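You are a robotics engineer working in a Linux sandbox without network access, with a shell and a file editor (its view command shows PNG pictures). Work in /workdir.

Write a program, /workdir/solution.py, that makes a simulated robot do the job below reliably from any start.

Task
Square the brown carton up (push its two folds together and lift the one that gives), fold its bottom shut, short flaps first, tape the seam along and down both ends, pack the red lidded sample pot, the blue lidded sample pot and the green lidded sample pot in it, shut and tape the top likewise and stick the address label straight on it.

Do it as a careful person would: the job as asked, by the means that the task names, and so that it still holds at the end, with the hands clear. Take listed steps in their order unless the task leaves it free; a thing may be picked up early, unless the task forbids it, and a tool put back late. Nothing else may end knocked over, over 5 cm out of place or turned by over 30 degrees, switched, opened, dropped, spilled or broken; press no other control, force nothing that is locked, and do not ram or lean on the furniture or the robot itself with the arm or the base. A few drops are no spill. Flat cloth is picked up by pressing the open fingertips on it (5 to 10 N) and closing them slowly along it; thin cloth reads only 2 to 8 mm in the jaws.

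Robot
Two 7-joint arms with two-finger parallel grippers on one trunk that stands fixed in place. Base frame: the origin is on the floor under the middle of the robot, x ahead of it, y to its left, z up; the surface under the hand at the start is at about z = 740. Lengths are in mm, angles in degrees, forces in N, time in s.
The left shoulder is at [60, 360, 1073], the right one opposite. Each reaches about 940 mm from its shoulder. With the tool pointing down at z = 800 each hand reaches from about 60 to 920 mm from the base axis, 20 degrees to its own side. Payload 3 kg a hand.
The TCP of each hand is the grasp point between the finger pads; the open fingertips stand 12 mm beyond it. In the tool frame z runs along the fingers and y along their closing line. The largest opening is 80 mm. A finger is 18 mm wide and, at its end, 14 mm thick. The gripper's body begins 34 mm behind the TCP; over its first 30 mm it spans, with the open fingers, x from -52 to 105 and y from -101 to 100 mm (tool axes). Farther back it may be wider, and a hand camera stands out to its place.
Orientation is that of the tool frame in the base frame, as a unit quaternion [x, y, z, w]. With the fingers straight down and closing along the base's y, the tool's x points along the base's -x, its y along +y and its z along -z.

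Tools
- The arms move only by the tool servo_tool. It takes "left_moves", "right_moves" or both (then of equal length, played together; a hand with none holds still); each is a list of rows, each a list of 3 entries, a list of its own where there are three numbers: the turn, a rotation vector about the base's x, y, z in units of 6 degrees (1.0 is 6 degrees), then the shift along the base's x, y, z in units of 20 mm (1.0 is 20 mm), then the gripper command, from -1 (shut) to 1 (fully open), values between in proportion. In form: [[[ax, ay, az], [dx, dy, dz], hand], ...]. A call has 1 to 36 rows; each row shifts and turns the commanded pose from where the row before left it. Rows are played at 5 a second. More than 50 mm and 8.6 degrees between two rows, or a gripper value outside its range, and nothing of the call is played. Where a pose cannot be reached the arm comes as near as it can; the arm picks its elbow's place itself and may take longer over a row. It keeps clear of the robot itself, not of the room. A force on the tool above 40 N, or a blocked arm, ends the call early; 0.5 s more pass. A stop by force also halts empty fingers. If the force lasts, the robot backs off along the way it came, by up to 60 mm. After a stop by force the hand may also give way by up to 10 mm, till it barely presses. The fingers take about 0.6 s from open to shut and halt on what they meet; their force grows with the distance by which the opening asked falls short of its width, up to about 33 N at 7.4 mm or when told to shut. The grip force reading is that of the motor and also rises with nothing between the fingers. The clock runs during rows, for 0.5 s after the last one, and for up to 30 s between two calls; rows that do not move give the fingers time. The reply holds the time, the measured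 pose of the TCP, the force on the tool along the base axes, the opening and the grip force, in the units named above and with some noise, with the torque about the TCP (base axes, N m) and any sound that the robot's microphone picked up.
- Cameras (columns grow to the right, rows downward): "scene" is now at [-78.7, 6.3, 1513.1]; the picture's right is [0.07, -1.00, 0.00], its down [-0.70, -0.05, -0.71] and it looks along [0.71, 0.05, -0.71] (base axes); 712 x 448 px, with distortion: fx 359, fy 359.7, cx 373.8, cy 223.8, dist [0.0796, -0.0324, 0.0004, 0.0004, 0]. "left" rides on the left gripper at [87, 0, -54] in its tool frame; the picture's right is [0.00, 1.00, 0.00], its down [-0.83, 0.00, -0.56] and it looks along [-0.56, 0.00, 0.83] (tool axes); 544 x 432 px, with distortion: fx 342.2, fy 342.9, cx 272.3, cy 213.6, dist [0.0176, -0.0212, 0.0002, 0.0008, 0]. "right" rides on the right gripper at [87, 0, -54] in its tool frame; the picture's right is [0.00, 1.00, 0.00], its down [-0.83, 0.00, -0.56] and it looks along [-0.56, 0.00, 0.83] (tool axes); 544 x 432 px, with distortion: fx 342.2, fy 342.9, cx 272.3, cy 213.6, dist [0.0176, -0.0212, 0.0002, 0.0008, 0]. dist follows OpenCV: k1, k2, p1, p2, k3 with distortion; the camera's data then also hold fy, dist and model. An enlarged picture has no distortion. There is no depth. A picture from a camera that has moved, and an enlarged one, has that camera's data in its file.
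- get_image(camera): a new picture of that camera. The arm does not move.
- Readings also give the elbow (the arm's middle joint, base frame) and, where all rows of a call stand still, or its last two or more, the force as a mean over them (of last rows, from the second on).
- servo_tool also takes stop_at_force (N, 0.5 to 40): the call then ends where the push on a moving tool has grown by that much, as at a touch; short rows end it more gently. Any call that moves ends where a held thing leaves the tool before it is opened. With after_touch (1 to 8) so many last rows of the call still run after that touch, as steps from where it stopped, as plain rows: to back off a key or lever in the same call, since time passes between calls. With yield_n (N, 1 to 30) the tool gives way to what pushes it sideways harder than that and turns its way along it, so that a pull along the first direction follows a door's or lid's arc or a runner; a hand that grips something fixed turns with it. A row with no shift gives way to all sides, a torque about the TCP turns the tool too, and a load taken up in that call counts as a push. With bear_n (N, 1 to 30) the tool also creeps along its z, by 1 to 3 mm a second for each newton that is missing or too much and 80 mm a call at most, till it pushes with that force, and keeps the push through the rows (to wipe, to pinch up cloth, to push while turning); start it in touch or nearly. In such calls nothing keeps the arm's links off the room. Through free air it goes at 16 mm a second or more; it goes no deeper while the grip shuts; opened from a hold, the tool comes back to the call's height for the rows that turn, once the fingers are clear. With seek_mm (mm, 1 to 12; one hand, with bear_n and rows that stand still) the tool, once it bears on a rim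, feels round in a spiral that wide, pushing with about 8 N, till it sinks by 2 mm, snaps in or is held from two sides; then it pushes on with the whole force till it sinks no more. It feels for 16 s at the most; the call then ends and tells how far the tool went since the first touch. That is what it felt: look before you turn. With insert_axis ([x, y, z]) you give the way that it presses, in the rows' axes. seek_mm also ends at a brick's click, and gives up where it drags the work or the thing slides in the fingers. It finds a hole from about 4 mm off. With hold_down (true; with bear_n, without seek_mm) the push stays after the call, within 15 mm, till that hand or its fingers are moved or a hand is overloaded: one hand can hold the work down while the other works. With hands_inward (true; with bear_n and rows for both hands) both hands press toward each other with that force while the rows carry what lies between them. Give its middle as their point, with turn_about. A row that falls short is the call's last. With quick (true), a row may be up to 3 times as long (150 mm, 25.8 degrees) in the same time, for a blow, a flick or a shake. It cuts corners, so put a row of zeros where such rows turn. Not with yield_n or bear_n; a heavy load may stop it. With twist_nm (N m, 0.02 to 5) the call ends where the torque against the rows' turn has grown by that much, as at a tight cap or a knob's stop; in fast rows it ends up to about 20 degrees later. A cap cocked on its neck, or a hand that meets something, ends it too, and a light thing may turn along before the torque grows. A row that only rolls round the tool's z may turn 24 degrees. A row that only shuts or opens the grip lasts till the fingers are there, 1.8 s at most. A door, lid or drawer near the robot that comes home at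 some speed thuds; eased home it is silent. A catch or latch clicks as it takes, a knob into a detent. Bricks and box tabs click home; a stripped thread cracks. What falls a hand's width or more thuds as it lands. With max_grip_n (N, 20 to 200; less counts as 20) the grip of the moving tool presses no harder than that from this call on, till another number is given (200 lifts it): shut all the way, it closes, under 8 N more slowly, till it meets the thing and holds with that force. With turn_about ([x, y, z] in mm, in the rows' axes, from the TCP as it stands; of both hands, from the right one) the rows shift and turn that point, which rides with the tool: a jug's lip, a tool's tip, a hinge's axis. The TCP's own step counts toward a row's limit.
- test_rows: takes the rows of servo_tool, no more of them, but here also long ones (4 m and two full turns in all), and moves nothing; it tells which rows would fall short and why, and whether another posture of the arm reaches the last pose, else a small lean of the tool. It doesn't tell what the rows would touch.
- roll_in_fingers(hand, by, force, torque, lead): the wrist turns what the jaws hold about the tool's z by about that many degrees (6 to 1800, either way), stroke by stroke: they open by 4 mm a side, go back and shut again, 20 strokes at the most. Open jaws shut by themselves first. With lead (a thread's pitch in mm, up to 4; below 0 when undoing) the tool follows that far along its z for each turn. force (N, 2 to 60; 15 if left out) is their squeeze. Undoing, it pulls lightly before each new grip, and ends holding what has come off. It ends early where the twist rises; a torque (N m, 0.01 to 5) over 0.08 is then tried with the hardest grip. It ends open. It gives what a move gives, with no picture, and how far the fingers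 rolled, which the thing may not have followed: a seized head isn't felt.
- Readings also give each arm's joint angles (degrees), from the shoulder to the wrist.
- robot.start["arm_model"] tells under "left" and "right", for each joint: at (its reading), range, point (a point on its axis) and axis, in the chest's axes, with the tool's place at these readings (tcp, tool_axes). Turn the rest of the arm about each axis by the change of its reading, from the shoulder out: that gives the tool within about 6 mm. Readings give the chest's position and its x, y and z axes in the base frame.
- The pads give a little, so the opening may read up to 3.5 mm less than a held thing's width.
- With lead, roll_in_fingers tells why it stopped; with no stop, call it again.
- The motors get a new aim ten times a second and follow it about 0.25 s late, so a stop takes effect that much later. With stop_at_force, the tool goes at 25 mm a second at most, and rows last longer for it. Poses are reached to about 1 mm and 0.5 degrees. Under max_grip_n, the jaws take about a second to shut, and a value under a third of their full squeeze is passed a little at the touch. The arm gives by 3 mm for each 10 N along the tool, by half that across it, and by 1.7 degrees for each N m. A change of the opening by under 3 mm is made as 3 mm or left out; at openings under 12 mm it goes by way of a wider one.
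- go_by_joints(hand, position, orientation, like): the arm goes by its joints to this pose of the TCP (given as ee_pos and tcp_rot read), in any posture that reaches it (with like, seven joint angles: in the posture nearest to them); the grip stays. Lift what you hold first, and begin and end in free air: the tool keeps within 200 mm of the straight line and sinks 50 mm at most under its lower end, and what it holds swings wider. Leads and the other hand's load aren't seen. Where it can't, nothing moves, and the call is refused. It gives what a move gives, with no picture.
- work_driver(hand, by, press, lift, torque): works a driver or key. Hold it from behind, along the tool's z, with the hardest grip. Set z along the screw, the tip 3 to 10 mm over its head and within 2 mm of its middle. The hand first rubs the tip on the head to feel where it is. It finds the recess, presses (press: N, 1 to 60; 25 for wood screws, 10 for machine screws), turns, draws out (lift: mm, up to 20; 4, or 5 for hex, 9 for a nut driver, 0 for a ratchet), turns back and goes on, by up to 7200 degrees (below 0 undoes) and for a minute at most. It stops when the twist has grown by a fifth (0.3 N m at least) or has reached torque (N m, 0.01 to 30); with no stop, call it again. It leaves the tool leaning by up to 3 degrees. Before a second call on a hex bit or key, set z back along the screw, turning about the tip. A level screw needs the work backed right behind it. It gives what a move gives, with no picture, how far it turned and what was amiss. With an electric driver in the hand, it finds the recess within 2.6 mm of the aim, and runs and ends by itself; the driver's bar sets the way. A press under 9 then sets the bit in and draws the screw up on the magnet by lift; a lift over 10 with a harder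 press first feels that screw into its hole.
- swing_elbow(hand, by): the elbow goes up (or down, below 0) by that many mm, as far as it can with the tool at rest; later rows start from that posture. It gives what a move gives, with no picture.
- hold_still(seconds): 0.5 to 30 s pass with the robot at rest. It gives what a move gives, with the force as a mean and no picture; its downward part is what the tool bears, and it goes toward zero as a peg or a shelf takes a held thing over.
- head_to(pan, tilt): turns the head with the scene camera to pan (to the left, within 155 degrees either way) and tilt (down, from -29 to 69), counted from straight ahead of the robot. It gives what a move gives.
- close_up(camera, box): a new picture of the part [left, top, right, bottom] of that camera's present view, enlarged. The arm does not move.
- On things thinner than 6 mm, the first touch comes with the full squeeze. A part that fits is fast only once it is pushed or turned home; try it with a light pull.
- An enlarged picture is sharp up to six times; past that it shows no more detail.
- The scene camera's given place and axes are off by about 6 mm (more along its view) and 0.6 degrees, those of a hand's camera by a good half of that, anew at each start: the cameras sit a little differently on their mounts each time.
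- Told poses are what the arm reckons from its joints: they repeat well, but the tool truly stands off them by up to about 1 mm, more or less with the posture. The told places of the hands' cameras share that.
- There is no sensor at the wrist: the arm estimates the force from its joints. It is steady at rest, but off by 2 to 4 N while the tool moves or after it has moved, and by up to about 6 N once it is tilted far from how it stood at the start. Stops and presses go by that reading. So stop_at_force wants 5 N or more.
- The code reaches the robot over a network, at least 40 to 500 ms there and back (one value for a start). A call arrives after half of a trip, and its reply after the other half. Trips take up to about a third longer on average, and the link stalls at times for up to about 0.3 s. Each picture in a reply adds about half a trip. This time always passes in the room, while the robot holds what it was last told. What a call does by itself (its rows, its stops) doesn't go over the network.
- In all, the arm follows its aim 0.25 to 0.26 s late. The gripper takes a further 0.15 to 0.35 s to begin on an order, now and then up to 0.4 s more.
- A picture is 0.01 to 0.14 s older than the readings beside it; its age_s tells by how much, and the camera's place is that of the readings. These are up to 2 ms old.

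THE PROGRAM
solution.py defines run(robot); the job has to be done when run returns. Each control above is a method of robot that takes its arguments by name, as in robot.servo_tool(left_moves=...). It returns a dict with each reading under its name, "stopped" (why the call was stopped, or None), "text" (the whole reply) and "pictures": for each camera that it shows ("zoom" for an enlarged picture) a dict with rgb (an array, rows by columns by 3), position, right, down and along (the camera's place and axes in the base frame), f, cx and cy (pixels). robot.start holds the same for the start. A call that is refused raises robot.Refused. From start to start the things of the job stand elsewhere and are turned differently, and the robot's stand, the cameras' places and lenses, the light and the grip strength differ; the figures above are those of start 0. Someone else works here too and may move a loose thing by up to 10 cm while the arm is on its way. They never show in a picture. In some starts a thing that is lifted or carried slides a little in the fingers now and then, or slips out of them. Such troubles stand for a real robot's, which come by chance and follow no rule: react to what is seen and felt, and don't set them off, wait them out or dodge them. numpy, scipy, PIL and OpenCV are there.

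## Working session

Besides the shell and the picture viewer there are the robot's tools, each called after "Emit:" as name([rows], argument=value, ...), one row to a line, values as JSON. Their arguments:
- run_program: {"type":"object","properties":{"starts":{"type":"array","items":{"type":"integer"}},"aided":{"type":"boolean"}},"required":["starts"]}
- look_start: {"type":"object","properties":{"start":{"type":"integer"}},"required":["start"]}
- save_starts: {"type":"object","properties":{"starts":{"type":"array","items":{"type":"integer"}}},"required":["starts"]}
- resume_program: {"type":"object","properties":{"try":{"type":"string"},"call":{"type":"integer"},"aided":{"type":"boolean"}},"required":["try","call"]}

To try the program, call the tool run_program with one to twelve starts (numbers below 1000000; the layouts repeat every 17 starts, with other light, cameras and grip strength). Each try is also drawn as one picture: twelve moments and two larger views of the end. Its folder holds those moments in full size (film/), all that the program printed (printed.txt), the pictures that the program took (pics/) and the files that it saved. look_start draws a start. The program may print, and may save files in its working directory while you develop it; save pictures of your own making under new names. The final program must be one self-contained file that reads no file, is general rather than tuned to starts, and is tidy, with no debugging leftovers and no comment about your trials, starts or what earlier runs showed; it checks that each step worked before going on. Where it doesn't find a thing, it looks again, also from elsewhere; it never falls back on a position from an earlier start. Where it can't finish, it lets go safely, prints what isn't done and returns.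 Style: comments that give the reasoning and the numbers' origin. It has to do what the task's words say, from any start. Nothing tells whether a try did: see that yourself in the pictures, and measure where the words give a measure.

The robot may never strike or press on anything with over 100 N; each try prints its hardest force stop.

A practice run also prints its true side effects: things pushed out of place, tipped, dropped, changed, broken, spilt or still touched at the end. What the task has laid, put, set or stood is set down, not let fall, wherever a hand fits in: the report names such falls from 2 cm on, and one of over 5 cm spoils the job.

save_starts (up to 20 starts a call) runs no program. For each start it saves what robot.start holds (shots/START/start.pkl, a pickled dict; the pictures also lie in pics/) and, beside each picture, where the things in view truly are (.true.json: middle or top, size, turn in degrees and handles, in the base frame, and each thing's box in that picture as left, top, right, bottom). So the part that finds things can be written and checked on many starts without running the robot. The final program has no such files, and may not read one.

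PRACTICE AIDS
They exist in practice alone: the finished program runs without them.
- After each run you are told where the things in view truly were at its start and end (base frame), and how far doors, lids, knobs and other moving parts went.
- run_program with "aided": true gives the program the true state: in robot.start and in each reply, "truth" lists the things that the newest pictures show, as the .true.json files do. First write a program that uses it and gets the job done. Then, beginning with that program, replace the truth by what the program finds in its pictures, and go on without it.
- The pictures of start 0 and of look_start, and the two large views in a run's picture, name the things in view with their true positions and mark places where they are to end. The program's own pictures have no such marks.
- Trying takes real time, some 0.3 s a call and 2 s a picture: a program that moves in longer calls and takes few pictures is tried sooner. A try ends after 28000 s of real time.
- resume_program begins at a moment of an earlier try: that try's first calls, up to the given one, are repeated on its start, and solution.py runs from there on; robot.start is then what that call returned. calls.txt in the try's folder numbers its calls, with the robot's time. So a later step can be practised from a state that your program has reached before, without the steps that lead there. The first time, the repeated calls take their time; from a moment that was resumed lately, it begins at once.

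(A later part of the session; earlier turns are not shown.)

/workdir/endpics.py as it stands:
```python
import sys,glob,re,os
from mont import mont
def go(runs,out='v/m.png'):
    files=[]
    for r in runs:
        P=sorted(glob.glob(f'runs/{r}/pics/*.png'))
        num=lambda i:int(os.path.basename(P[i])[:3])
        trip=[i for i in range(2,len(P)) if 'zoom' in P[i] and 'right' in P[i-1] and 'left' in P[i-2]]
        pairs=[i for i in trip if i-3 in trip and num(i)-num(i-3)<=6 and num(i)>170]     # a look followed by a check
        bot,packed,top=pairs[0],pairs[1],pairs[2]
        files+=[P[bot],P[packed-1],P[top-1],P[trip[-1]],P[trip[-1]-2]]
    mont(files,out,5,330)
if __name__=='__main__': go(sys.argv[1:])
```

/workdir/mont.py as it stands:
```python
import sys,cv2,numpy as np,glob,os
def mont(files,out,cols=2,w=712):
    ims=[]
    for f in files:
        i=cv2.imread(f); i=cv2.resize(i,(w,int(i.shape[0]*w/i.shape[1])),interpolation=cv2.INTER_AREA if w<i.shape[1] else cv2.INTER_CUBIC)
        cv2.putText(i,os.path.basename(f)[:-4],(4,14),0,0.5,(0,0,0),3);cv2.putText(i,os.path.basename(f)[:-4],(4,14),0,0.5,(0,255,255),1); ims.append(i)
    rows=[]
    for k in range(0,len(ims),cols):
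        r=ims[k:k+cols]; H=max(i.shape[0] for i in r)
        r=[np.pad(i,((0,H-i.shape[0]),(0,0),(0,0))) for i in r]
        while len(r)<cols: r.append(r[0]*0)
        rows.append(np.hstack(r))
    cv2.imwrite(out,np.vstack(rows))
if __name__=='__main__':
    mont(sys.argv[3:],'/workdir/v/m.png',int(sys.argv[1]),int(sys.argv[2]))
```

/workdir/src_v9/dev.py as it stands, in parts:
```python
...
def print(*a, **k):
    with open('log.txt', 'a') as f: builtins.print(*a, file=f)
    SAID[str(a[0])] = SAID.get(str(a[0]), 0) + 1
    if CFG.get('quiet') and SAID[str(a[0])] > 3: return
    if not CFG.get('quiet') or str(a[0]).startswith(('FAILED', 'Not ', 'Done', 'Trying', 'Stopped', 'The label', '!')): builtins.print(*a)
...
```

Emit:
run_program(starts=[172,173,174,175,176,177,178])

```text
start 172: the program ran to its end; ended at 892 s after 374 calls; force stops 0; side effects: none; picture: runs/162_start172/film.png
truly, at the start (base frame, mm): brown carton middle [674.0, 77.0, 742.0], turned -83.0 degrees; red lidded sample pot middle [582.0, -216.0, 770.0], turned -93.0 degrees; brown carton inside top [624.0, 71.0, 813.0], turned -83.0 degrees; blue lidded sample pot middle [662.0, -220.0, 770.0], turned -93.0 degrees; green lidded sample pot middle [741.0, -224.0, 770.0], turned -93.0 degrees; address label middle [712.0, 337.0, 823.0], turned -101.0 degrees; brown carton right bottom flap middle [607.0, -102.0, 744.0], turned to -0.0 degrees (shut 90.0, open 0.0); brown carton back bottom flap middle [600.0, -73.0, 751.0], turned to 0.0 degrees (shut 90.0, open 0.0); red tape gun middle [694.0, -347.0, 777.0], turned -3.0 degrees; sample board middle [703.0, -308.0, 744.0], turned -93.0 degrees; brown carton right wall middle [694.0, -92.0, 744.0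], turned to 2.0 degrees (shut 90.0, open 0.0); brown carton left bottom flap middle [583.0, 97.0, 748.0], turned to 0.0 degrees (shut 90.0, open 0.0); brown carton back wall middle [690.0, -62.0, 751.0], turned to 178.0 degrees (shut 90.0, open 0.0); brown carton left wall middle [670.0, 107.0, 748.0], turned to 2.0 degrees (shut 90.0, open 0.0); brown carton front bottom flap middle [583.0, 66.0, 742.0], turned to 0.0 degrees (shut 90.0, open 0.0); label feeder middle [745.0, 331.0, 785.0], turned -101.0 degrees
truly, at the end (base frame, mm): brown carton middle [657.0, -64.0, 797.0], turned 175.0 degrees; address label middle [660.0, 37.0, 855.0], turned -95.0 degrees; red tape gun middle [687.0, -347.0, 777.0], turned -4.0 degrees; label feeder middle [744.0, 331.0, 785.0], turned -101.0 degrees; sample board middle [702.0, -308.0, 744.0], turned -93.0 degrees; label board middle [729.0, 334.0, 744.0], turned -101.0 degrees; brown carton front top flap middle [660.0, -28.0, 853.0], turned to 90.2 degrees (shut 90.0, open 0.0); brown carton right top flap middle [594.0, 15.0, 849.0], turned to 89.9 degrees (shut 90.0, open 0.0); brown carton back top flap middle [659.0, 44.0, 853.0], turned to 90.2 degrees (shut 90.0, open 0.0); brown carton back wall middle [662.0, 80.0, 797.0], turned to 92.8 degrees (shut 90.0, open 0.0); brown carton left top flap middle [726.0, 1.0, 849.0], turned to 89.9 degrees (shut 90.0, open 0.0); brown carton right wall middle [558.0, 17.0, 797.0], turned to 87.2 degrees (shut 90.0, open 0.0)
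truly, parts that move: brown carton right bottom flap turns from 90 (shut) to 0 (open) degrees: -0 at the start, -0 to 172 on the way, 89.7 at the end; brown carton back bottom flap turns from 90 (shut) to 0 (open) degrees: 0 at the start, 0 to 90.4 on the way, 90 at the end; brown carton right wall turns from 90 (shut) to 0 (open) degrees: 2 at the start, 2 to 135 on the way, 87.2 at the end; brown carton left bottom flap turns from 90 (shut) to 0 (open) degrees: 0 at the start, 0 to 172 on the way, 89.7 at the end; brown carton back wall turns from 90 (shut) to 0 (open) degrees: 178 at the start, 45 to 178 on the way, 92.8 at the end; brown carton left wall turns from 90 (shut) to 0 (open) degrees: 2 at the start, 2 to 135 on the way, 87.2 at the end; brown carton front bottom flap turns from 90 (shut) to 0 (open) degrees: 0 at the start, -0.1 to 90.4 on the way, 90 at the end; brown carton left top flap turns from 90 (shut) to 0 (open) degrees: 0 at the start, -108.6 to 136.8 on the way, 89.9 at the end
The tape lies within 1 mm of the seam.
The tape lies within 0 mm of the seam.
The label lies 0 degrees off the line of the carton.
Done.

start 173: the program ran to its end; ended at 874 s after 379 calls; force stops 0; side effects: none; picture: runs/162_start173/film.png
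truly, at the start (base frame, mm): brown carton middle [703.0, 80.0, 742.0], turned -97.0 degrees; red lidded sample pot middle [573.0, -248.0, 769.0], turned -90.0 degrees; brown carton inside top [654.0, 86.0, 813.0], turned -97.0 degrees; blue lidded sample pot middle [653.0, -249.0, 769.0], turned -90.0 degrees; green lidded sample pot middle [733.0, -249.0, 769.0], turned -90.0 degrees; address label middle [633.0, 302.0, 823.0], turned -87.0 degrees; brown carton left bottom flap middle [620.0, 121.0, 748.0], turned to 0.0 degrees (shut 90.0, open 0.0); label feeder middle [666.0, 304.0, 785.0], turned -87.0 degrees; brown carton front bottom flap middle [612.0, 92.0, 742.0], turned to 0.0 degrees (shut 90.0, open 0.0); label board middle [650.0, 303.0, 744.0], turned -87.0 degrees; brown carton left wall middle [707.0, 110.0, 748.0], turned to 2.0 degrees (shut 90.0, open 0.0); brown carton right bottom flap middle [594.0, -78.0, 744.0], turned to -0.0 degrees (shut 90.0, open 0.0); brown carton back bottom flap middle [594.0, -47.0, 751.0], turned to 0.0 degrees (shut 90.0, open 0.0); brown carton left top flap middle [794.0, 99.0, 748.0], turned to 0.0 degrees (shut 90.0, open 0.0); brown carton right wall middle [681.0, -89.0, 744.0], turned to 2.0 degrees (shut 90.0, open 0.0); red tape gun middle [691.0, -373.0, 777.0], turned 0.0 degrees
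truly, at the end (base frame, mm): brown carton middle [662.0, -100.0, 797.0], turned 179.0 degrees; address label middle [658.0, 3.0, 855.0], turned -92.0 degrees; label feeder middle [666.0, 304.0, 785.0], turned -87.0 degrees; red tape gun middle [682.0, -372.0, 777.0], turned -1.0 degrees; label board middle [650.0, 303.0, 744.0], turned -87.0 degrees; sample board middle [698.0, -334.0, 744.0], turned -90.0 degrees; brown carton front top flap middle [663.0, -64.0, 853.0], turned to 90.2 degrees (shut 90.0, open 0.0); brown carton right top flap middle [594.0, -25.0, 849.0], turned to 89.9 degrees (shut 90.0, open 0.0); brown carton left top flap middle [726.0, -31.0, 849.0], turned to 89.9 degrees (shut 90.0, open 0.0); brown carton right wall middle [558.0, -26.0, 797.0], turned to 87.3 degrees (shut 90.0, open 0.0); brown carton back top flap middle [658.0, 8.0, 853.0], turned to 90.2 degrees (shut 90.0, open 0.0)
truly, parts that move: brown carton left bottom flap turns from 90 (shut) to 0 (open) degrees: 0 at the start, 0 to 172 on the way, 89.7 at the end; brown carton front bottom flap turns from 90 (shut) to 0 (open) degrees: 0 at the start, -0.3 to 90.4 on the way, 90 at the end; brown carton left wall turns from 90 (shut) to 0 (open) degrees: 2 at the start, 2 to 135 on the way, 87.3 at the end; brown carton right bottom flap turns from 90 (shut) to 0 (open) degrees: -0 at the start, -0 to 172 on the way, 89.7 at the end; brown carton back bottom flap turns from 90 (shut) to 0 (open) degrees: 0 at the start, 0 to 90.4 on the way, 90 at the end; brown carton left top flap turns from 90 (shut) to 0 (open) degrees: 0 at the start, -108.2 to 134.2 on the way, 89.9 at the end; brown carton right wall turns from 90 (shut) to 0 (open) degrees: 2 at the start,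 2 to 135 on the way, 87.3 at the end; brown carton back wall turns from 90 (shut) to 0 (open) degrees: 178 at the start, 45 to 178 on the way, 92.7 at the end
The tape lies within 1 mm of the seam.
The tape lies within 1 mm of the seam.
The label lies 0 degrees off the line of the carton.
Done.

start 174: the program ran to its end; ended at 1031 s after 399 calls; force stops 0; side effects: none; picture: runs/162_start174/film.png
truly, at the start (base frame, mm): brown carton middle [710.0, 177.0, 742.0], turned -90.0 degrees; red lidded sample pot middle [577.0, -132.0, 770.0], turned -89.0 degrees; brown carton inside top [660.0, 176.0, 813.0], turned -90.0 degrees; blue lidded sample pot middle [657.0, -130.0, 770.0], turned -89.0 degrees; green lidded sample pot middle [737.0, -129.0, 770.0], turned -89.0 degrees; address label middle [690.0, 437.0, 823.0], turned -89.0 degrees; red tape gun middle [698.0, -254.0, 777.0], turned 1.0 degrees; sample board middle [704.0, -214.0, 744.0], turned -89.0 degrees; brown carton left bottom flap middle [622.0, 206.0, 748.0], turned to 0.0 degrees (shut 90.0, open 0.0); brown carton right bottom flap middle [623.0, 6.0, 744.0], turned to -0.0 degrees (shut 90.0, open 0.0); brown carton back bottom flap middle [619.0, 36.0, 751.0], turned to 0.0 degrees (shut 90.0, open 0.0); brown carton front bottom flap middle [619.0, 176.0, 742.0], turned to 0.0 degrees (shut 90.0, open 0.0); brown carton right wall middle [711.0, 6.0, 744.0], turned to 2.0 degrees (shut 90.0, open 0.0); brown carton left wall middle [710.0, 207.0, 748.0], turned to 2.0 degrees (shut 90.0, open 0.0); label feeder middle [723.0, 438.0, 785.0], turned -89.0 degrees; brown carton back wall middle [711.0, 37.0, 751.0], turned to 178.0 degrees (shut 90.0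, open 0.0)
truly, at the end (base frame, mm): brown carton middle [645.0, 23.0, 797.0], turned 166.0 degrees; address label middle [660.0, 126.0, 855.0], turned -104.0 degrees; label feeder middle [724.0, 437.0, 785.0], turned -89.0 degrees; brown carton back top flap middle [665.0, 130.0, 853.0], turned to 90.2 degrees (shut 90.0, open 0.0); brown carton right top flap middle [596.0, 111.0, 849.0], turned to 89.9 degrees (shut 90.0, open 0.0); red tape gun middle [705.0, -251.0, 778.0], turned 1.0 degrees; label board middle [708.0, 437.0, 744.0], turned -89.0 degrees; brown carton back wall middle [674.0, 164.0, 797.0], turned to 92.8 degrees (shut 90.0, open 0.0); sample board middle [704.0, -215.0, 745.0], turned -89.0 degrees; brown carton right wall middle [561.0, 118.0, 797.0], turned to 87.2 degrees (shut 90.0, open 0.0); brown carton front top flap middle [654.0, 58.0, 853.0], turned to 90.2 degrees (shut 90.0, open 0.0); brown carton left top flap middle [724.0, 76.0, 849.0], turned to 89.9 degrees (shut 90.0, open 0.0)
truly, parts that move: brown carton left bottom flap turns from 90 (shut) to 0 (open) degrees: 0 at the start, 0 to 172 on the way, 89.7 at the end; brown carton right bottom flap turns from 90 (shut) to 0 (open) degrees: -0 at the start, -0 to 172 on the way, 89.7 at the end; brown carton back bottom flap turns from 90 (shut) to 0 (open) degrees: 0 at the start, 0 to 90.4 on the way, 90 at the end; brown carton front bottom flap turns from 90 (shut) to 0 (open) degrees: 0 at the start, -0.1 to 90.4 on the way, 90 at the end; brown carton right wall turns from 90 (shut) to 0 (open) degrees: 2 at the start, 2 to 135 on the way, 87.2 at the end; brown carton left wall turns from 90 (shut) to 0 (open) degrees: 2 at the start, 2 to 135 on the way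, 87.2 at the end; brown carton back wall turns from 90 (shut) to 0 (open) degrees: 178 at the start, 45 to 178 on the way, 92.8 at the end; brown carton left top flap turns from 90 (shut) to 0 (open) degrees: 0 at the start, -107 to 136.5 on the way, 89.9 at the end
Trying again: the tape gun is not in the hand.
The tape lies within 1 mm of the seam.
Trying again: a pose was out of reach.
The tape lies within 0 mm of the seam.
The label lies 1 degrees off the line of the carton.
Done.

start 175: the program ran to its end; ended at 872 s after 373 calls; force stops 0; side effects: none; picture: runs/162_start175/film.png
truly, at the start (base frame, mm): brown carton middle [716.0, 56.0, 742.0], turned -89.0 degrees; red lidded sample pot middle [574.0, -235.0, 770.0], turned -88.0 degrees; brown carton inside top [667.0, 55.0, 813.0], turned -89.0 degrees; blue lidded sample pot middle [653.0, -232.0, 770.0], turned -88.0 degrees; green lidded sample pot middle [733.0, -229.0, 770.0], turned -88.0 degrees; address label middle [649.0, 270.0, 823.0], turned -73.0 degrees; red tape gun middle [696.0, -355.0, 777.0], turned 2.0 degrees; sample board middle [702.0, -315.0, 744.0], turned -88.0 degrees; brown carton right bottom flap middle [631.0, -116.0, 744.0], turned to -0.0 degrees (shut 90.0, open 0.0); brown carton back bottom flap middle [627.0, -86.0, 751.0], turned to 0.0 degrees (shut 90.0, open 0.0); brown carton right wall middle [719.0, -115.0, 744.0], turned to 2.0 degrees (shut 90.0, open 0.0); brown carton left bottom flap middle [629.0, 84.0, 748.0], turned to 0.0 degrees (shut 90.0, open 0.0); brown carton back wall middle [718.0, -84.0, 751.0], turned to 178.0 degrees (shut 90.0, open 0.0); brown carton front bottom flap middle [625.0, 54.0, 742.0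], turned to 0.0 degrees (shut 90.0, open 0.0); label feeder middle [681.0, 279.0, 785.0], turned -73.0 degrees; brown carton right top flap middle [806.0, -113.0, 744.0], turned to -0.0 degrees (shut 90.0, open 0.0)
truly, at the end (base frame, mm): brown carton middle [658.0, -85.0, 797.0], turned 177.0 degrees; address label middle [658.0, 16.0, 855.0], turned -94.0 degrees; label feeder middle [681.0, 279.0, 785.0], turned -73.0 degrees; red tape gun middle [690.0, -350.0, 777.0], turned 2.0 degrees; sample board middle [702.0, -316.0, 744.0], turned -88.0 degrees; label board middle [666.0, 275.0, 744.0], turned -73.0 degrees; brown carton front top flap middle [660.0, -49.0, 853.0], turned to 90.2 degrees (shut 90.0, open 0.0); brown carton right top flap middle [593.0, -7.0, 849.0], turned to 89.9 degrees (shut 90.0, open 0.0); brown carton left top flap middle [725.0, -18.0, 849.0], turned to 89.9 degrees (shut 90.0, open 0.0); brown carton right wall middle [557.0, -7.0, 797.0], turned to 87.2 degrees (shut 90.0, open 0.0); brown carton back top flap middle [658.0, 23.0, 853.0], turned to 90.3 degrees (shut 90.0, open 0.0); brown carton back wall middle [660.0, 59.0, 797.0], turned to 92.8 degrees (shut 90.0, open 0.0)
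truly, parts that move: brown carton right bottom flap turns from 90 (shut) to 0 (open) degrees: -0 at the start, -0 to 172 on the way, 89.7 at the end; brown carton back bottom flap turns from 90 (shut) to 0 (open) degrees: 0 at the start, 0 to 90.4 on the way, 90 at the end; brown carton right wall turns from 90 (shut) to 0 (open) degrees: 2 at the start, 2 to 135 on the way, 87.2 at the end; brown carton left bottom flap turns from 90 (shut) to 0 (open) degrees: 0 at the start, 0 to 172 on the way, 89.7 at the end; brown carton back wall turns from 90 (shut) to 0 (open) degrees: 178 at the start, 45 to 178 on the way, 92.8 at the end; brown carton front bottom flap turns from 90 (shut) to 0 (open) degrees: 0 at the start, 0 to 90.4 on the way, 90 at the end; brown carton right top flap turns from 90 (shut) to 0 (open) degrees: -0 at the start, -109.1 to 134.5 on the way, 89.9 at the end; brown carton left wall turns from 90 (shut) to 0 (open) degrees: 2 at the start, 2 to 135 on the way, 87.2 at the end
The tape lies within 1 mm of the seam.
The tape lies within 1 mm of the seam.
The label lies 0 degrees off the line of the carton.
Done.

start 176: the program ran to its end; ended at 913 s after 377 calls; force stops 0; side effects: none; picture: runs/162_start176/film.png
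truly, at the start (base frame, mm): brown carton middle [690.0, 52.0, 742.0], turned -93.0 degrees; red lidded sample pot middle [574.0, -245.0, 770.0], turned -87.0 degrees; brown carton inside top [641.0, 54.0, 813.0], turned -93.0 degrees; blue lidded sample pot middle [654.0, -240.0, 770.0], turned -87.0 degrees; green lidded sample pot middle [734.0, -236.0, 770.0], turned -87.0 degrees; address label middle [723.0, 316.0, 823.0], turned -128.0 degrees; brown carton right bottom flap middle [595.0, -114.0, 744.0], turned to -0.0 degrees (shut 90.0, open 0.0); red tape gun middle [699.0, -362.0, 777.0], turned 3.0 degrees; sample board middle [704.0, -322.0, 744.0], turned -87.0 degrees; brown carton back bottom flap middle [593.0, -83.0, 751.0], turned to 0.0 degrees (shut 90.0, open 0.0); label feeder middle [749.0, 296.0, 785.0], turned -128.0 degrees; brown carton left bottom flap middle [605.0, 86.0, 748.0], turned to 0.0 degrees (shut 90.0, open 0.0); brown carton right wall middle [682.0, -118.0, 744.0], turned to 2.0 degrees (shut 90.0, open 0.0); brown carton back wall middle [684.0, -88.0, 751.0], turned to 178.0 degrees (shut 90.0, open 0.0); brown carton front bottom flap middle [599.0, 56.0, 742.0], turned to 0.0 degrees (shut 90.0, open 0.0); brown carton left wall middle [692.0, 82.0, 748.0], turned to 2.0 degrees (shut 90.0, open 0.0)
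truly, at the end (base frame, mm): brown carton middle [661.0, -94.0, 797.0], turned 178.0 degrees; address label middle [657.0, 8.0, 855.0], turned -92.0 degrees; red tape gun middle [685.0, -361.0, 777.0], turned 3.0 degrees; label feeder middle [750.0, 296.0, 785.0], turned -128.0 degrees; sample board middle [705.0, -322.0, 745.0], turned -87.0 degrees; brown carton front top flap middle [662.0, -58.0, 853.0], turned to 90.2 degrees (shut 90.0, open 0.0); label board middle [737.0, 306.0, 744.0], turned -128.0 degrees; brown carton right top flap middle [594.0, -19.0, 849.0], turned to 90.0 degrees (shut 90.0, open 0.0); brown carton left top flap middle [726.0, -26.0, 849.0], turned to 90.0 degrees (shut 90.0, open 0.0); brown carton right wall middle [558.0, -19.0, 797.0], turned to 87.3 degrees (shut 90.0, open 0.0); brown carton back top flap middle [658.0, 14.0, 853.0], turned to 90.3 degrees (shut 90.0, open 0.0); brown carton back wall middle [659.0, 50.0, 797.0], turned to 92.7 degrees (shut 90.0, open 0.0)
truly, parts that move: brown carton right bottom flap turns from 90 (shut) to 0 (open) degrees: -0 at the start, -0 to 172 on the way, 89.7 at the end; brown carton back bottom flap turns from 90 (shut) to 0 (open) degrees: 0 at the start, 0 to 90.4 on the way, 90 at the end; brown carton left bottom flap turns from 90 (shut) to 0 (open) degrees: 0 at the start, 0 to 172 on the way, 89.7 at the end; brown carton right wall turns from 90 (shut) to 0 (open) degrees: 2 at the start, 2 to 135 on the way, 87.3 at the end; brown carton back wall turns from 90 (shut) to 0 (open) degrees: 178 at the start, 45 to 178 on the way, 92.7 at the end; brown carton front bottom flap turns from 90 (shut) to 0 (open) degrees: 0 at the start, -0.3 to 90.4 on the way, 90 at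 the end; brown carton left wall turns from 90 (shut) to 0 (open) degrees: 2 at the start, 2 to 135 on the way, 87.3 at the end; brown carton right top flap turns from 90 (shut) to 0 (open) degrees: -0 at the start, -110 to 136.6 on the way, 90 at the end
The tape lies within 1 mm of the seam.
The tape lies within 0 mm of the seam.
The label lies 0 degrees off the line of the carton.
Done.

start 177: the program ran to its end; ended at 986 s after 389 calls; force stops 0; side effects: none; picture: runs/162_start177/film.png
truly, at the start (base frame, mm): brown carton middle [726.0, 122.0, 742.0], turned -110.0 degrees; red lidded sample pot middle [592.0, -167.0, 770.0], turned -96.0 degrees; brown carton inside top [680.0, 138.0, 813.0], turned -110.0 degrees; blue lidded sample pot middle [672.0, -175.0, 770.0], turned -96.0 degrees; green lidded sample pot middle [751.0, -182.0, 770.0], turned -96.0 degrees; address label middle [698.0, 365.0, 823.0], turned -72.0 degrees; brown carton right bottom flap middle [587.0, -9.0, 744.0], turned to -0.0 degrees (shut 90.0, open 0.0); brown carton back bottom flap middle [593.0, 21.0, 751.0], turned to 0.0 degrees (shut 90.0, open 0.0); brown carton right wall middle [669.0, -39.0, 744.0], turned to 2.0 degrees (shut 90.0, open 0.0); brown carton back wall middle [680.0, -10.0, 751.0], turned to 178.0 degrees (shut 90.0, open 0.0); brown carton left bottom flap middle [654.0, 180.0, 748.0], turned to 0.0 degrees (shut 90.0, open 0.0); label feeder middle [729.0, 375.0, 785.0], turned -72.0 degrees; sample board middle [708.0, -263.0, 744.0], turned -96.0 degrees; red tape gun middle [698.0, -302.0, 777.0], turned -5.0 degrees; brown carton front bottom flap middle [640.0, 152.0, 742.0], turned to 0.0 degrees (shut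 90.0, open 0.0); brown carton right top flap middle [752.0, -68.0, 744.0], turned to -0.0 degrees (shut 90.0, open 0.0)
truly, at the end (base frame, mm): brown carton middle [650.0, -16.0, 797.0], turned 171.0 degrees; address label middle [659.0, 85.0, 855.0], turned -99.0 degrees; label feeder middle [731.0, 375.0, 785.0], turned -72.0 degrees; red tape gun middle [698.0, -300.0, 778.0], turned -6.0 degrees; label board middle [715.0, 370.0, 744.0], turned -72.0 degrees; sample board middle [709.0, -264.0, 745.0], turned -96.0 degrees; brown carton back top flap middle [660.0, 92.0, 853.0], turned to 90.2 degrees (shut 90.0, open 0.0); brown carton right top flap middle [593.0, 67.0, 849.0], turned to 89.9 degrees (shut 90.0, open 0.0); brown carton back wall middle [666.0, 127.0, 797.0], turned to 92.8 degrees (shut 90.0, open 0.0); brown carton right wall middle [557.0, 71.0, 797.0], turned to 87.2 degrees (shut 90.0, open 0.0); brown carton front top flap middle [656.0, 19.0, 853.0], turned to 90.2 degrees (shut 90.0, open 0.0); brown carton left top flap middle [723.0, 43.0, 849.0], turned to 89.9 degrees (shut 90.0, open 0.0)
truly, parts that move: brown carton right bottom flap turns from 90 (shut) to 0 (open) degrees: -0 at the start, -0 to 172 on the way, 89.7 at the end; brown carton back bottom flap turns from 90 (shut) to 0 (open) degrees: 0 at the start, 0 to 90.4 on the way, 90 at the end; brown carton right wall turns from 90 (shut) to 0 (open) degrees: 2 at the start, 2 to 135 on the way, 87.2 at the end; brown carton back wall turns from 90 (shut) to 0 (open) degrees: 178 at the start, 45 to 178 on the way, 92.8 at the end; brown carton left bottom flap turns from 90 (shut) to 0 (open) degrees: 0 at the start, 0 to 172 on the way, 89.7 at the end; brown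 carton front bottom flap turns from 90 (shut) to 0 (open) degrees: 0 at the start, -0.1 to 90.4 on the way, 90 at the end; brown carton right top flap turns from 90 (shut) to 0 (open) degrees: -0 at the start, -108.8 to 137.4 on the way, 89.9 at the end; brown carton left wall turns from 90 (shut) to 0 (open) degrees: 2 at the start, 2 to 135 on the way, 87.2 at the end
The tape lies within 1 mm of the seam.
The tape lies within 0 mm of the seam.
The label lies 0 degrees off the line of the carton.
Done.

start 178: the program ran to its end; ended at 955 s after 373 calls; force stops 0; side effects: none; picture: runs/162_start178/film.png
truly, at the start (base frame, mm): brown carton middle [674.0, 63.0, 742.0], turned -93.0 degrees; red lidded sample pot middle [583.0, -229.0, 770.0], turned -91.0 degrees; brown carton inside top [625.0, 65.0, 813.0], turned -93.0 degrees; blue lidded sample pot middle [663.0, -230.0, 770.0], turned -91.0 degrees; green lidded sample pot middle [743.0, -231.0, 770.0], turned -91.0 degrees; address label middle [691.0, 291.0, 823.0], turned -55.0 degrees; brown carton left bottom flap middle [588.0, 97.0, 748.0], turned to 0.0 degrees (shut 90.0, open 0.0); brown carton front bottom flap middle [583.0, 67.0, 742.0], turned to 0.0 degrees (shut 90.0, open 0.0); brown carton left wall middle [676.0, 93.0, 748.0], turned to 2.0 degrees (shut 90.0, open 0.0); label feeder middle [718.0, 310.0, 785.0], turned -55.0 degrees; brown carton left top flap middle [763.0, 89.0, 748.0], turned to 0.0 degrees (shut 90.0, open 0.0); label board middle [705.0, 300.0, 744.0], turned -55.0 degrees; red tape gun middle [700.0, -355.0, 777.0], turned -1.0 degrees; brown carton right bottom flap middle [579.0, -103.0, 744.0], turned to -0.0 degrees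 (shut 90.0, open 0.0); brown carton front top flap middle [766.0, 59.0, 742.0], turned to 0.0 degrees (shut 90.0, open 0.0); sample board middle [707.0, -316.0, 744.0], turned -91.0 degrees
truly, at the end (base frame, mm): brown carton middle [659.0, -78.0, 797.0], turned 177.0 degrees; address label middle [656.0, 25.0, 855.0], turned -94.0 degrees; label feeder middle [718.0, 310.0, 785.0], turned -55.0 degrees; red tape gun middle [696.0, -354.0, 777.0], turned -1.0 degrees; sample board middle [707.0, -316.0, 745.0], turned -91.0 degrees; label board middle [705.0, 300.0, 744.0], turned -55.0 degrees; brown carton front top flap middle [661.0, -42.0, 853.0], turned to 90.2 degrees (shut 90.0, open 0.0); brown carton right top flap middle [594.0, 0.0, 849.0], turned to 89.9 degrees (shut 90.0, open 0.0); brown carton left top flap middle [726.0, -11.0, 849.0], turned to 89.9 degrees (shut 90.0, open 0.0); brown carton back top flap middle [659.0, 31.0, 853.0], turned to 90.2 degrees (shut 90.0, open 0.0); brown carton right wall middle [558.0, 0.0, 797.0], turned to 87.2 degrees (shut 90.0, open 0.0); brown carton back wall middle [661.0, 66.0, 797.0], turned to 92.8 degrees (shut 90.0, open 0.0)
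truly, parts that move: brown carton left bottom flap turns from 90 (shut) to 0 (open) degrees: 0 at the start, 0 to 172 on the way, 89.7 at the end; brown carton front bottom flap turns from 90 (shut) to 0 (open) degrees: 0 at the start, -0.2 to 90.4 on the way, 90 at the end; brown carton left wall turns from 90 (shut) to 0 (open) degrees: 2 at the start, 2 to 135 on the way, 87.2 at the end; brown carton left top flap turns from 90 (shut) to 0 (open) degrees: 0 at the start, -107.9 to 137.2 on the way, 89.9 at the end; brown carton right bottom flap turns from 90 (shut) to 0 (open) degrees: -0 at the start, -0 to 172 on the way, 89.7 at the end; brown carton front top flap turns from 90 (shut) to 0 (open) degrees: 0 at the start, -124.9 to 90.3 on the way, 90.2 at the end; brown carton right wall turns from 90 (shut) to 0 (open) degrees: 2 at the start, 2 to 135 on the way, 87.2 at the end; brown carton back bottom flap turns from 90 (shut) to 0 (open) degrees: 0 at the start, 0 to 90.4 on the way, 90 at the end
The tape lies within 1 mm of the seam.
The tape lies within 0 mm of the seam.
The label lies 0 degrees off the line of the carton.
Done.
```

```bash
cd /workdir && python3 endpics.py 162_start172 162_start173 162_start174 162_start175 162_start176 162_start177 162_start178 && ls runs/162_start174 runs/162_start174/film && grep -n -i "short\|reach\|refus" runs/162_start174/calls.txt | cut -c1-260 | head; sed -n 1,3p runs/162_start174/calls.txt | cut -c1-300; wc -l runs/162_start174/calls.txt
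```

```text
runs/162_start174:
calls.txt
film
film.png
pics
printed.txt
solution.py

runs/162_start174/film:
00_0s.png
01_52s.png
02_80s.png
03_122s.png
04_186s.png
05_237s.png
06_337s.png
07_421s.png
08_589s.png
09_807s.png
10_899s.png
11_1031s.png
1 1.2 s head_to
2 3.0 s servo_tool
3 3.3 s get_image
399 runs/162_start174/calls.txt
```

View /workdir/v/m.png

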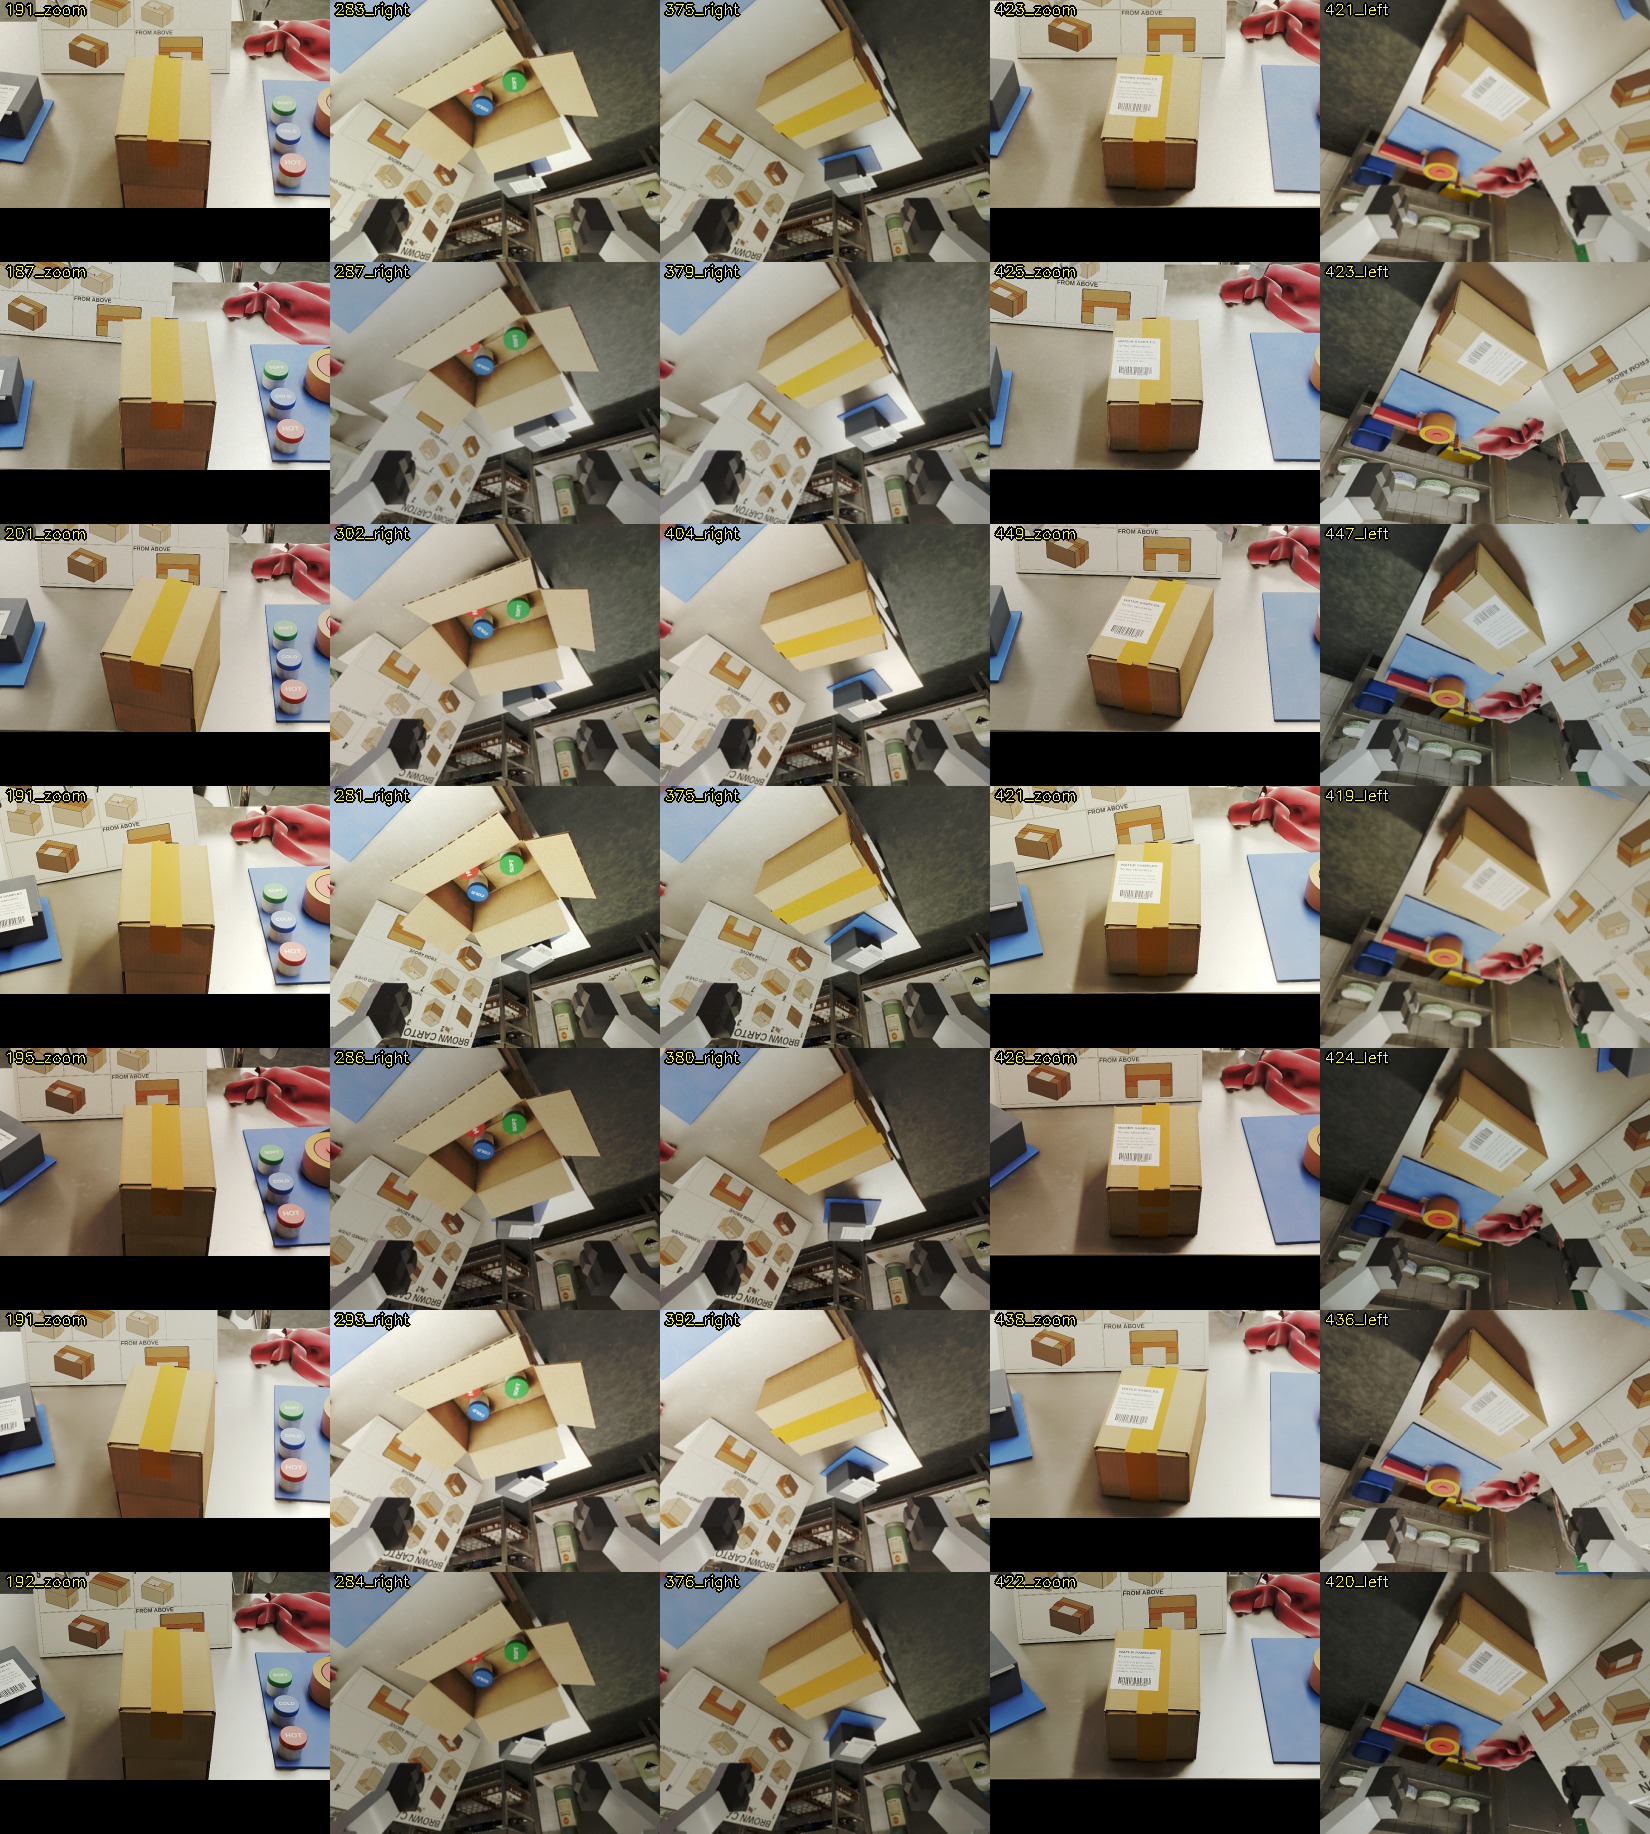

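View /workdir/runs/162_start174/film.png

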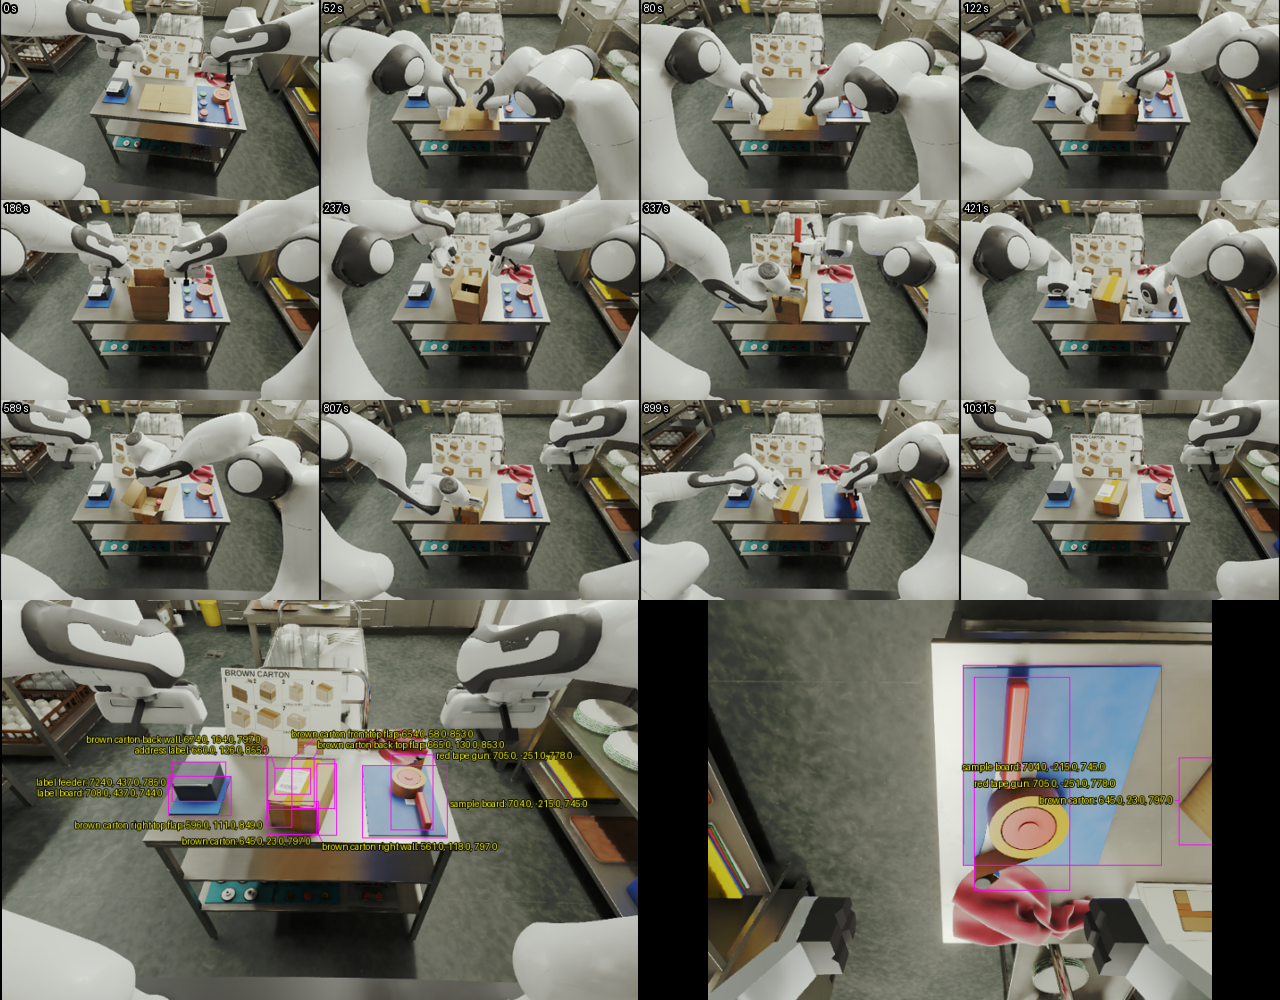

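```bash
cd /workdir && python3 - <<'P'
import difflib
def load(d):
    L=[l.split() for l in open('runs/%s/calls.txt'%d)]
    return [(int(l[0]),float(l[1]),' '.join(l[3:])) for l in L]
a=load('162_start173'); b=load('162_start174')
def s(L,i0,i1): return ' '.join('%d:%s(%.0f)'%(n,{'servo_tool':'s','get_image':'I','close_up':'Z','go_by_joints':'J','head_to':'H'}.get(c,c),t) for n,t,c in L[i0:i1])
print(s(b,100,345))
P
ls runs/162_start174/pics | grep -v json | tr '\n' ' ' | cut -c1-3000; grep -n "OutOfReach" -B12 -A6 src/a_base.py | sed -n 1,140p
```

```text
101:I(248) 102:Z(249) 103:s(251) 104:I(251) 105:s(259) 106:s(261) 107:s(264) 108:s(266) 109:s(268) 110:s(270) 111:I(270) 112:Z(271) 113:s(273) 114:I(273) 115:s(284) 116:J(286) 117:s(288) 118:I(288) 119:s(290) 120:I(290) 121:s(293) 122:s(295) 123:s(298) 124:s(299) 125:s(300) 126:s(301) 127:I(302) 128:s(304) 129:I(304) 130:s(307) 131:s(308) 132:s(311) 133:s(314) 134:s(318) 135:Z(319) 136:s(324) 137:s(325) 138:s(327) 139:s(329) 140:s(330) 141:s(332) 142:s(337) 143:s(341) 144:s(343) 145:s(348) 146:s(349) 147:s(357) 148:s(364) 149:s(367) 150:s(374) 151:s(379) 152:Z(379) 153:s(386) 154:s(391) 155:s(394) 156:s(396) 157:s(398) 158:s(400) 159:s(404) 160:s(407) 161:I(407) 162:I(408) 163:Z(408) 164:J(412) 165:I(412) 166:I(413) 167:Z(413) 168:s(419) 169:s(421) 170:s(423) 171:s(428) 172:s(431) 173:s(433) 174:s(438) 175:I(438) 176:I(439) 177:Z(439) 178:s(446) 179:s(448) 180:s(450) 181:s(455) 182:s(458) 183:s(460) 184:s(465) 185:I(465) 186:I(466) 187:Z(466) 188:s(474) 189:s(476) 190:s(481) 191:s(484) 192:s(487) 193:s(489) 194:s(492) 195:s(494) 196:s(497) 197:s(502) 198:J(507) 199:s(509) 200:I(509) 201:I(510) 202:Z(510) 203:s(525) 204:s(528) 205:s(529) 206:I(530) 207:s(532) 208:I(532) 209:s(534) 210:s(536) 211:s(539) 212:Z(539) 213:s(542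) 214:s(544) 215:s(546) 216:s(548) 217:s(550) 218:s(553) 219:s(554) 220:I(555) 221:s(557) 222:I(558) 223:s(563) 224:s(565) 225:I(565) 226:Z(566) 227:s(576) 228:I(576) 229:s(578) 230:I(578) 231:s(581) 232:s(583) 233:s(586) 234:Z(586) 235:s(589) 236:s(592) 237:s(593) 238:s(595) 239:s(597) 240:s(600) 241:s(601) 242:I(601) 243:s(604) 244:I(604) 245:s(606) 246:s(608) 247:s(611) 248:Z(611) 249:s(615) 250:s(617) 251:s(619) 252:s(620) 253:s(623) 254:s(627) 255:s(630) 256:I(630) 257:I(630) 258:Z(631) 259:I(633) 260:I(634) 261:Z(634) 262:s(639) 263:s(642) 264:s(648) 265:J(653) 266:s(656) 267:I(656) 268:I(656) 269:Z(657) 270:J(680) 271:s(685) 272:s(689) 273:s(690) 274:s(694) 275:s(698) 276:s(700) 277:s(704) 278:s(709) 279:J(711) 280:s(714) 281:I(714) 282:I(714) 283:Z(715) 284:s(724) 285:s(726) 286:s(729) 287:s(737) 288:s(740) 289:s(741) 290:I(742) 291:Z(742) 292:s(744) 293:I(745) 294:s(752) 295:s(753) 296:s(761) 297:s(762) 298:s(765) 299:I(765) 300:Z(766) 301:s(768) 302:I(768) 303:s(777) 304:s(778) 305:s(782) 306:s(784) 307:s(786) 308:s(788) 309:I(788) 310:Z(789) 311:s(791) 312:I(791) 313:s(802) 314:J(807) 315:s(809) 316:I(809) 317:s(811) 318:I(812) 319:s(814) 320:s(816) 321:s(819) 322:s(822) 323:s(826) 324:Z(826) 325:s(832) 326:s(833) 327:s(836) 328:s(838) 329:s(840) 330:s(841) 331:s(846) 332:s(850) 333:s(852) 334:s(857) 335:s(858) 336:s(866) 337:s(873) 338:s(876) 339:s(884) 340:s(888) 341:Z(888) 342:s(894) 343:s(899) 344:s(902) 345:s(903)
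000_left.png 000_right.png 000_scene.png 003_left.png 004_right.png 005_scene.png 006_zoom.png 009_left.png 010_right.png 012_left.png 013_right.png 016_left.png 017_right.png 018_zoom.png 023_left.png 024_right.png 025_zoom.png 031_left.png 032_right.png 033_zoom.png 053_left.png 054_right.png 055_zoom.png 077_left.png 078_right.png 079_zoom.png 091_left.png 092_right.png 093_zoom.png 102_left.png 103_right.png 104_zoom.png 115_left.png 116_right.png 117_zoom.png 126_left.png 127_zoom.png 130_left.png 138_right.png 139_zoom.png 141_right.png 146_right.png 148_right.png 156_right.png 158_right.png 165_zoom.png 185_zoom.png 195_left.png 196_right.png 197_zoom.png 199_left.png 200_right.png 201_zoom.png 210_left.png 211_right.png 212_zoom.png 221_left.png 222_right.png 223_zoom.png 238_left.png 239_right.png 240_zoom.png 245_right.png 247_right.png 251_zoom.png 259_right.png 262_right.png 265_right.png 266_zoom.png 268_right.png 270_right.png 274_zoom.png 283_right.png 285_right.png 289_zoom.png 298_left.png 299_right.png 300_zoom.png 301_left.png 302_right.png 303_zoom.png 310_left.png 311_right.png 312_zoom.png 325_left.png 326_right.png 327_zoom.png 335_right.png 336_zoom.png 338_right.png 345_left.png 346_zoom.png 348_left.png 355_right.png 356_zoom.png 358_right.png 363_right.png 365_right.png 371_zoom.png 389_zoom.png 400_left.png 401_right.png 402_zoom.png 403_left.png 404_right.png 405_zoom.png 408_left.png 410_left.png 413_left.png 422_right.png 437_left.png 438_right.png 439_zoom.png 440_left.png 441_right.png 447_left.png 448_right.png 449_zoom.png 
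32-LABEL_LENGTH, LABEL_WIDTH, TAPE_WIDTH = 100.0, 76.0, 48.0
33-
34-# The gripper: the fingertips stand TIP beyond the TCP and are 2 * FINGER wide and THICK thick.
35-TIP, FINGER, THICK = 12.5, 9.0, 14.0
36-CAMERA_AT = np.array([87.0, 0, -54])
37-STIFFNESS = 2.1         # N a millimetre, of a hand and the carton that it presses on
38-
39-
40-class Failed(Exception):
41-    """A step did not go as planned."""
42-
43-
44:class OutOfReach(Failed):
45-    """A joint came to its end on the way."""
46-
47-
48-def require(condition, trouble):
49-    if not condition:
50-        raise Failed(trouble)
--
196-            for hand in paths:
197-                rows[hand] += self._rows(aim[hand], goals[hand], count)
198-            aim.update(goals)
199-        for first in range(0, max(map(len, rows.values())), 36):
200-            batch = {hand + '_moves': rows[hand][first:first + 36] for hand in paths}
201-            reply = self.call('servo_tool', **batch, **arguments)
202-            short = 'short by' in reply['text']
203-            if reply['stopped'] or short:
204-                self.aim = aim
205-                for hand in SIDE if reply['stopped'] else paths:      # a stop also slackens the other hand
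206-                    self.adopt(hand)
207-                if not reply['stopped']:
208:                    raise OutOfReach('a pose was out of reach')
209-                require(may_stop, reply['stopped'])
210-                return True
211-        self.aim = aim
212-        return False
213-
214-    def both(self, pose, values, **arguments):
```

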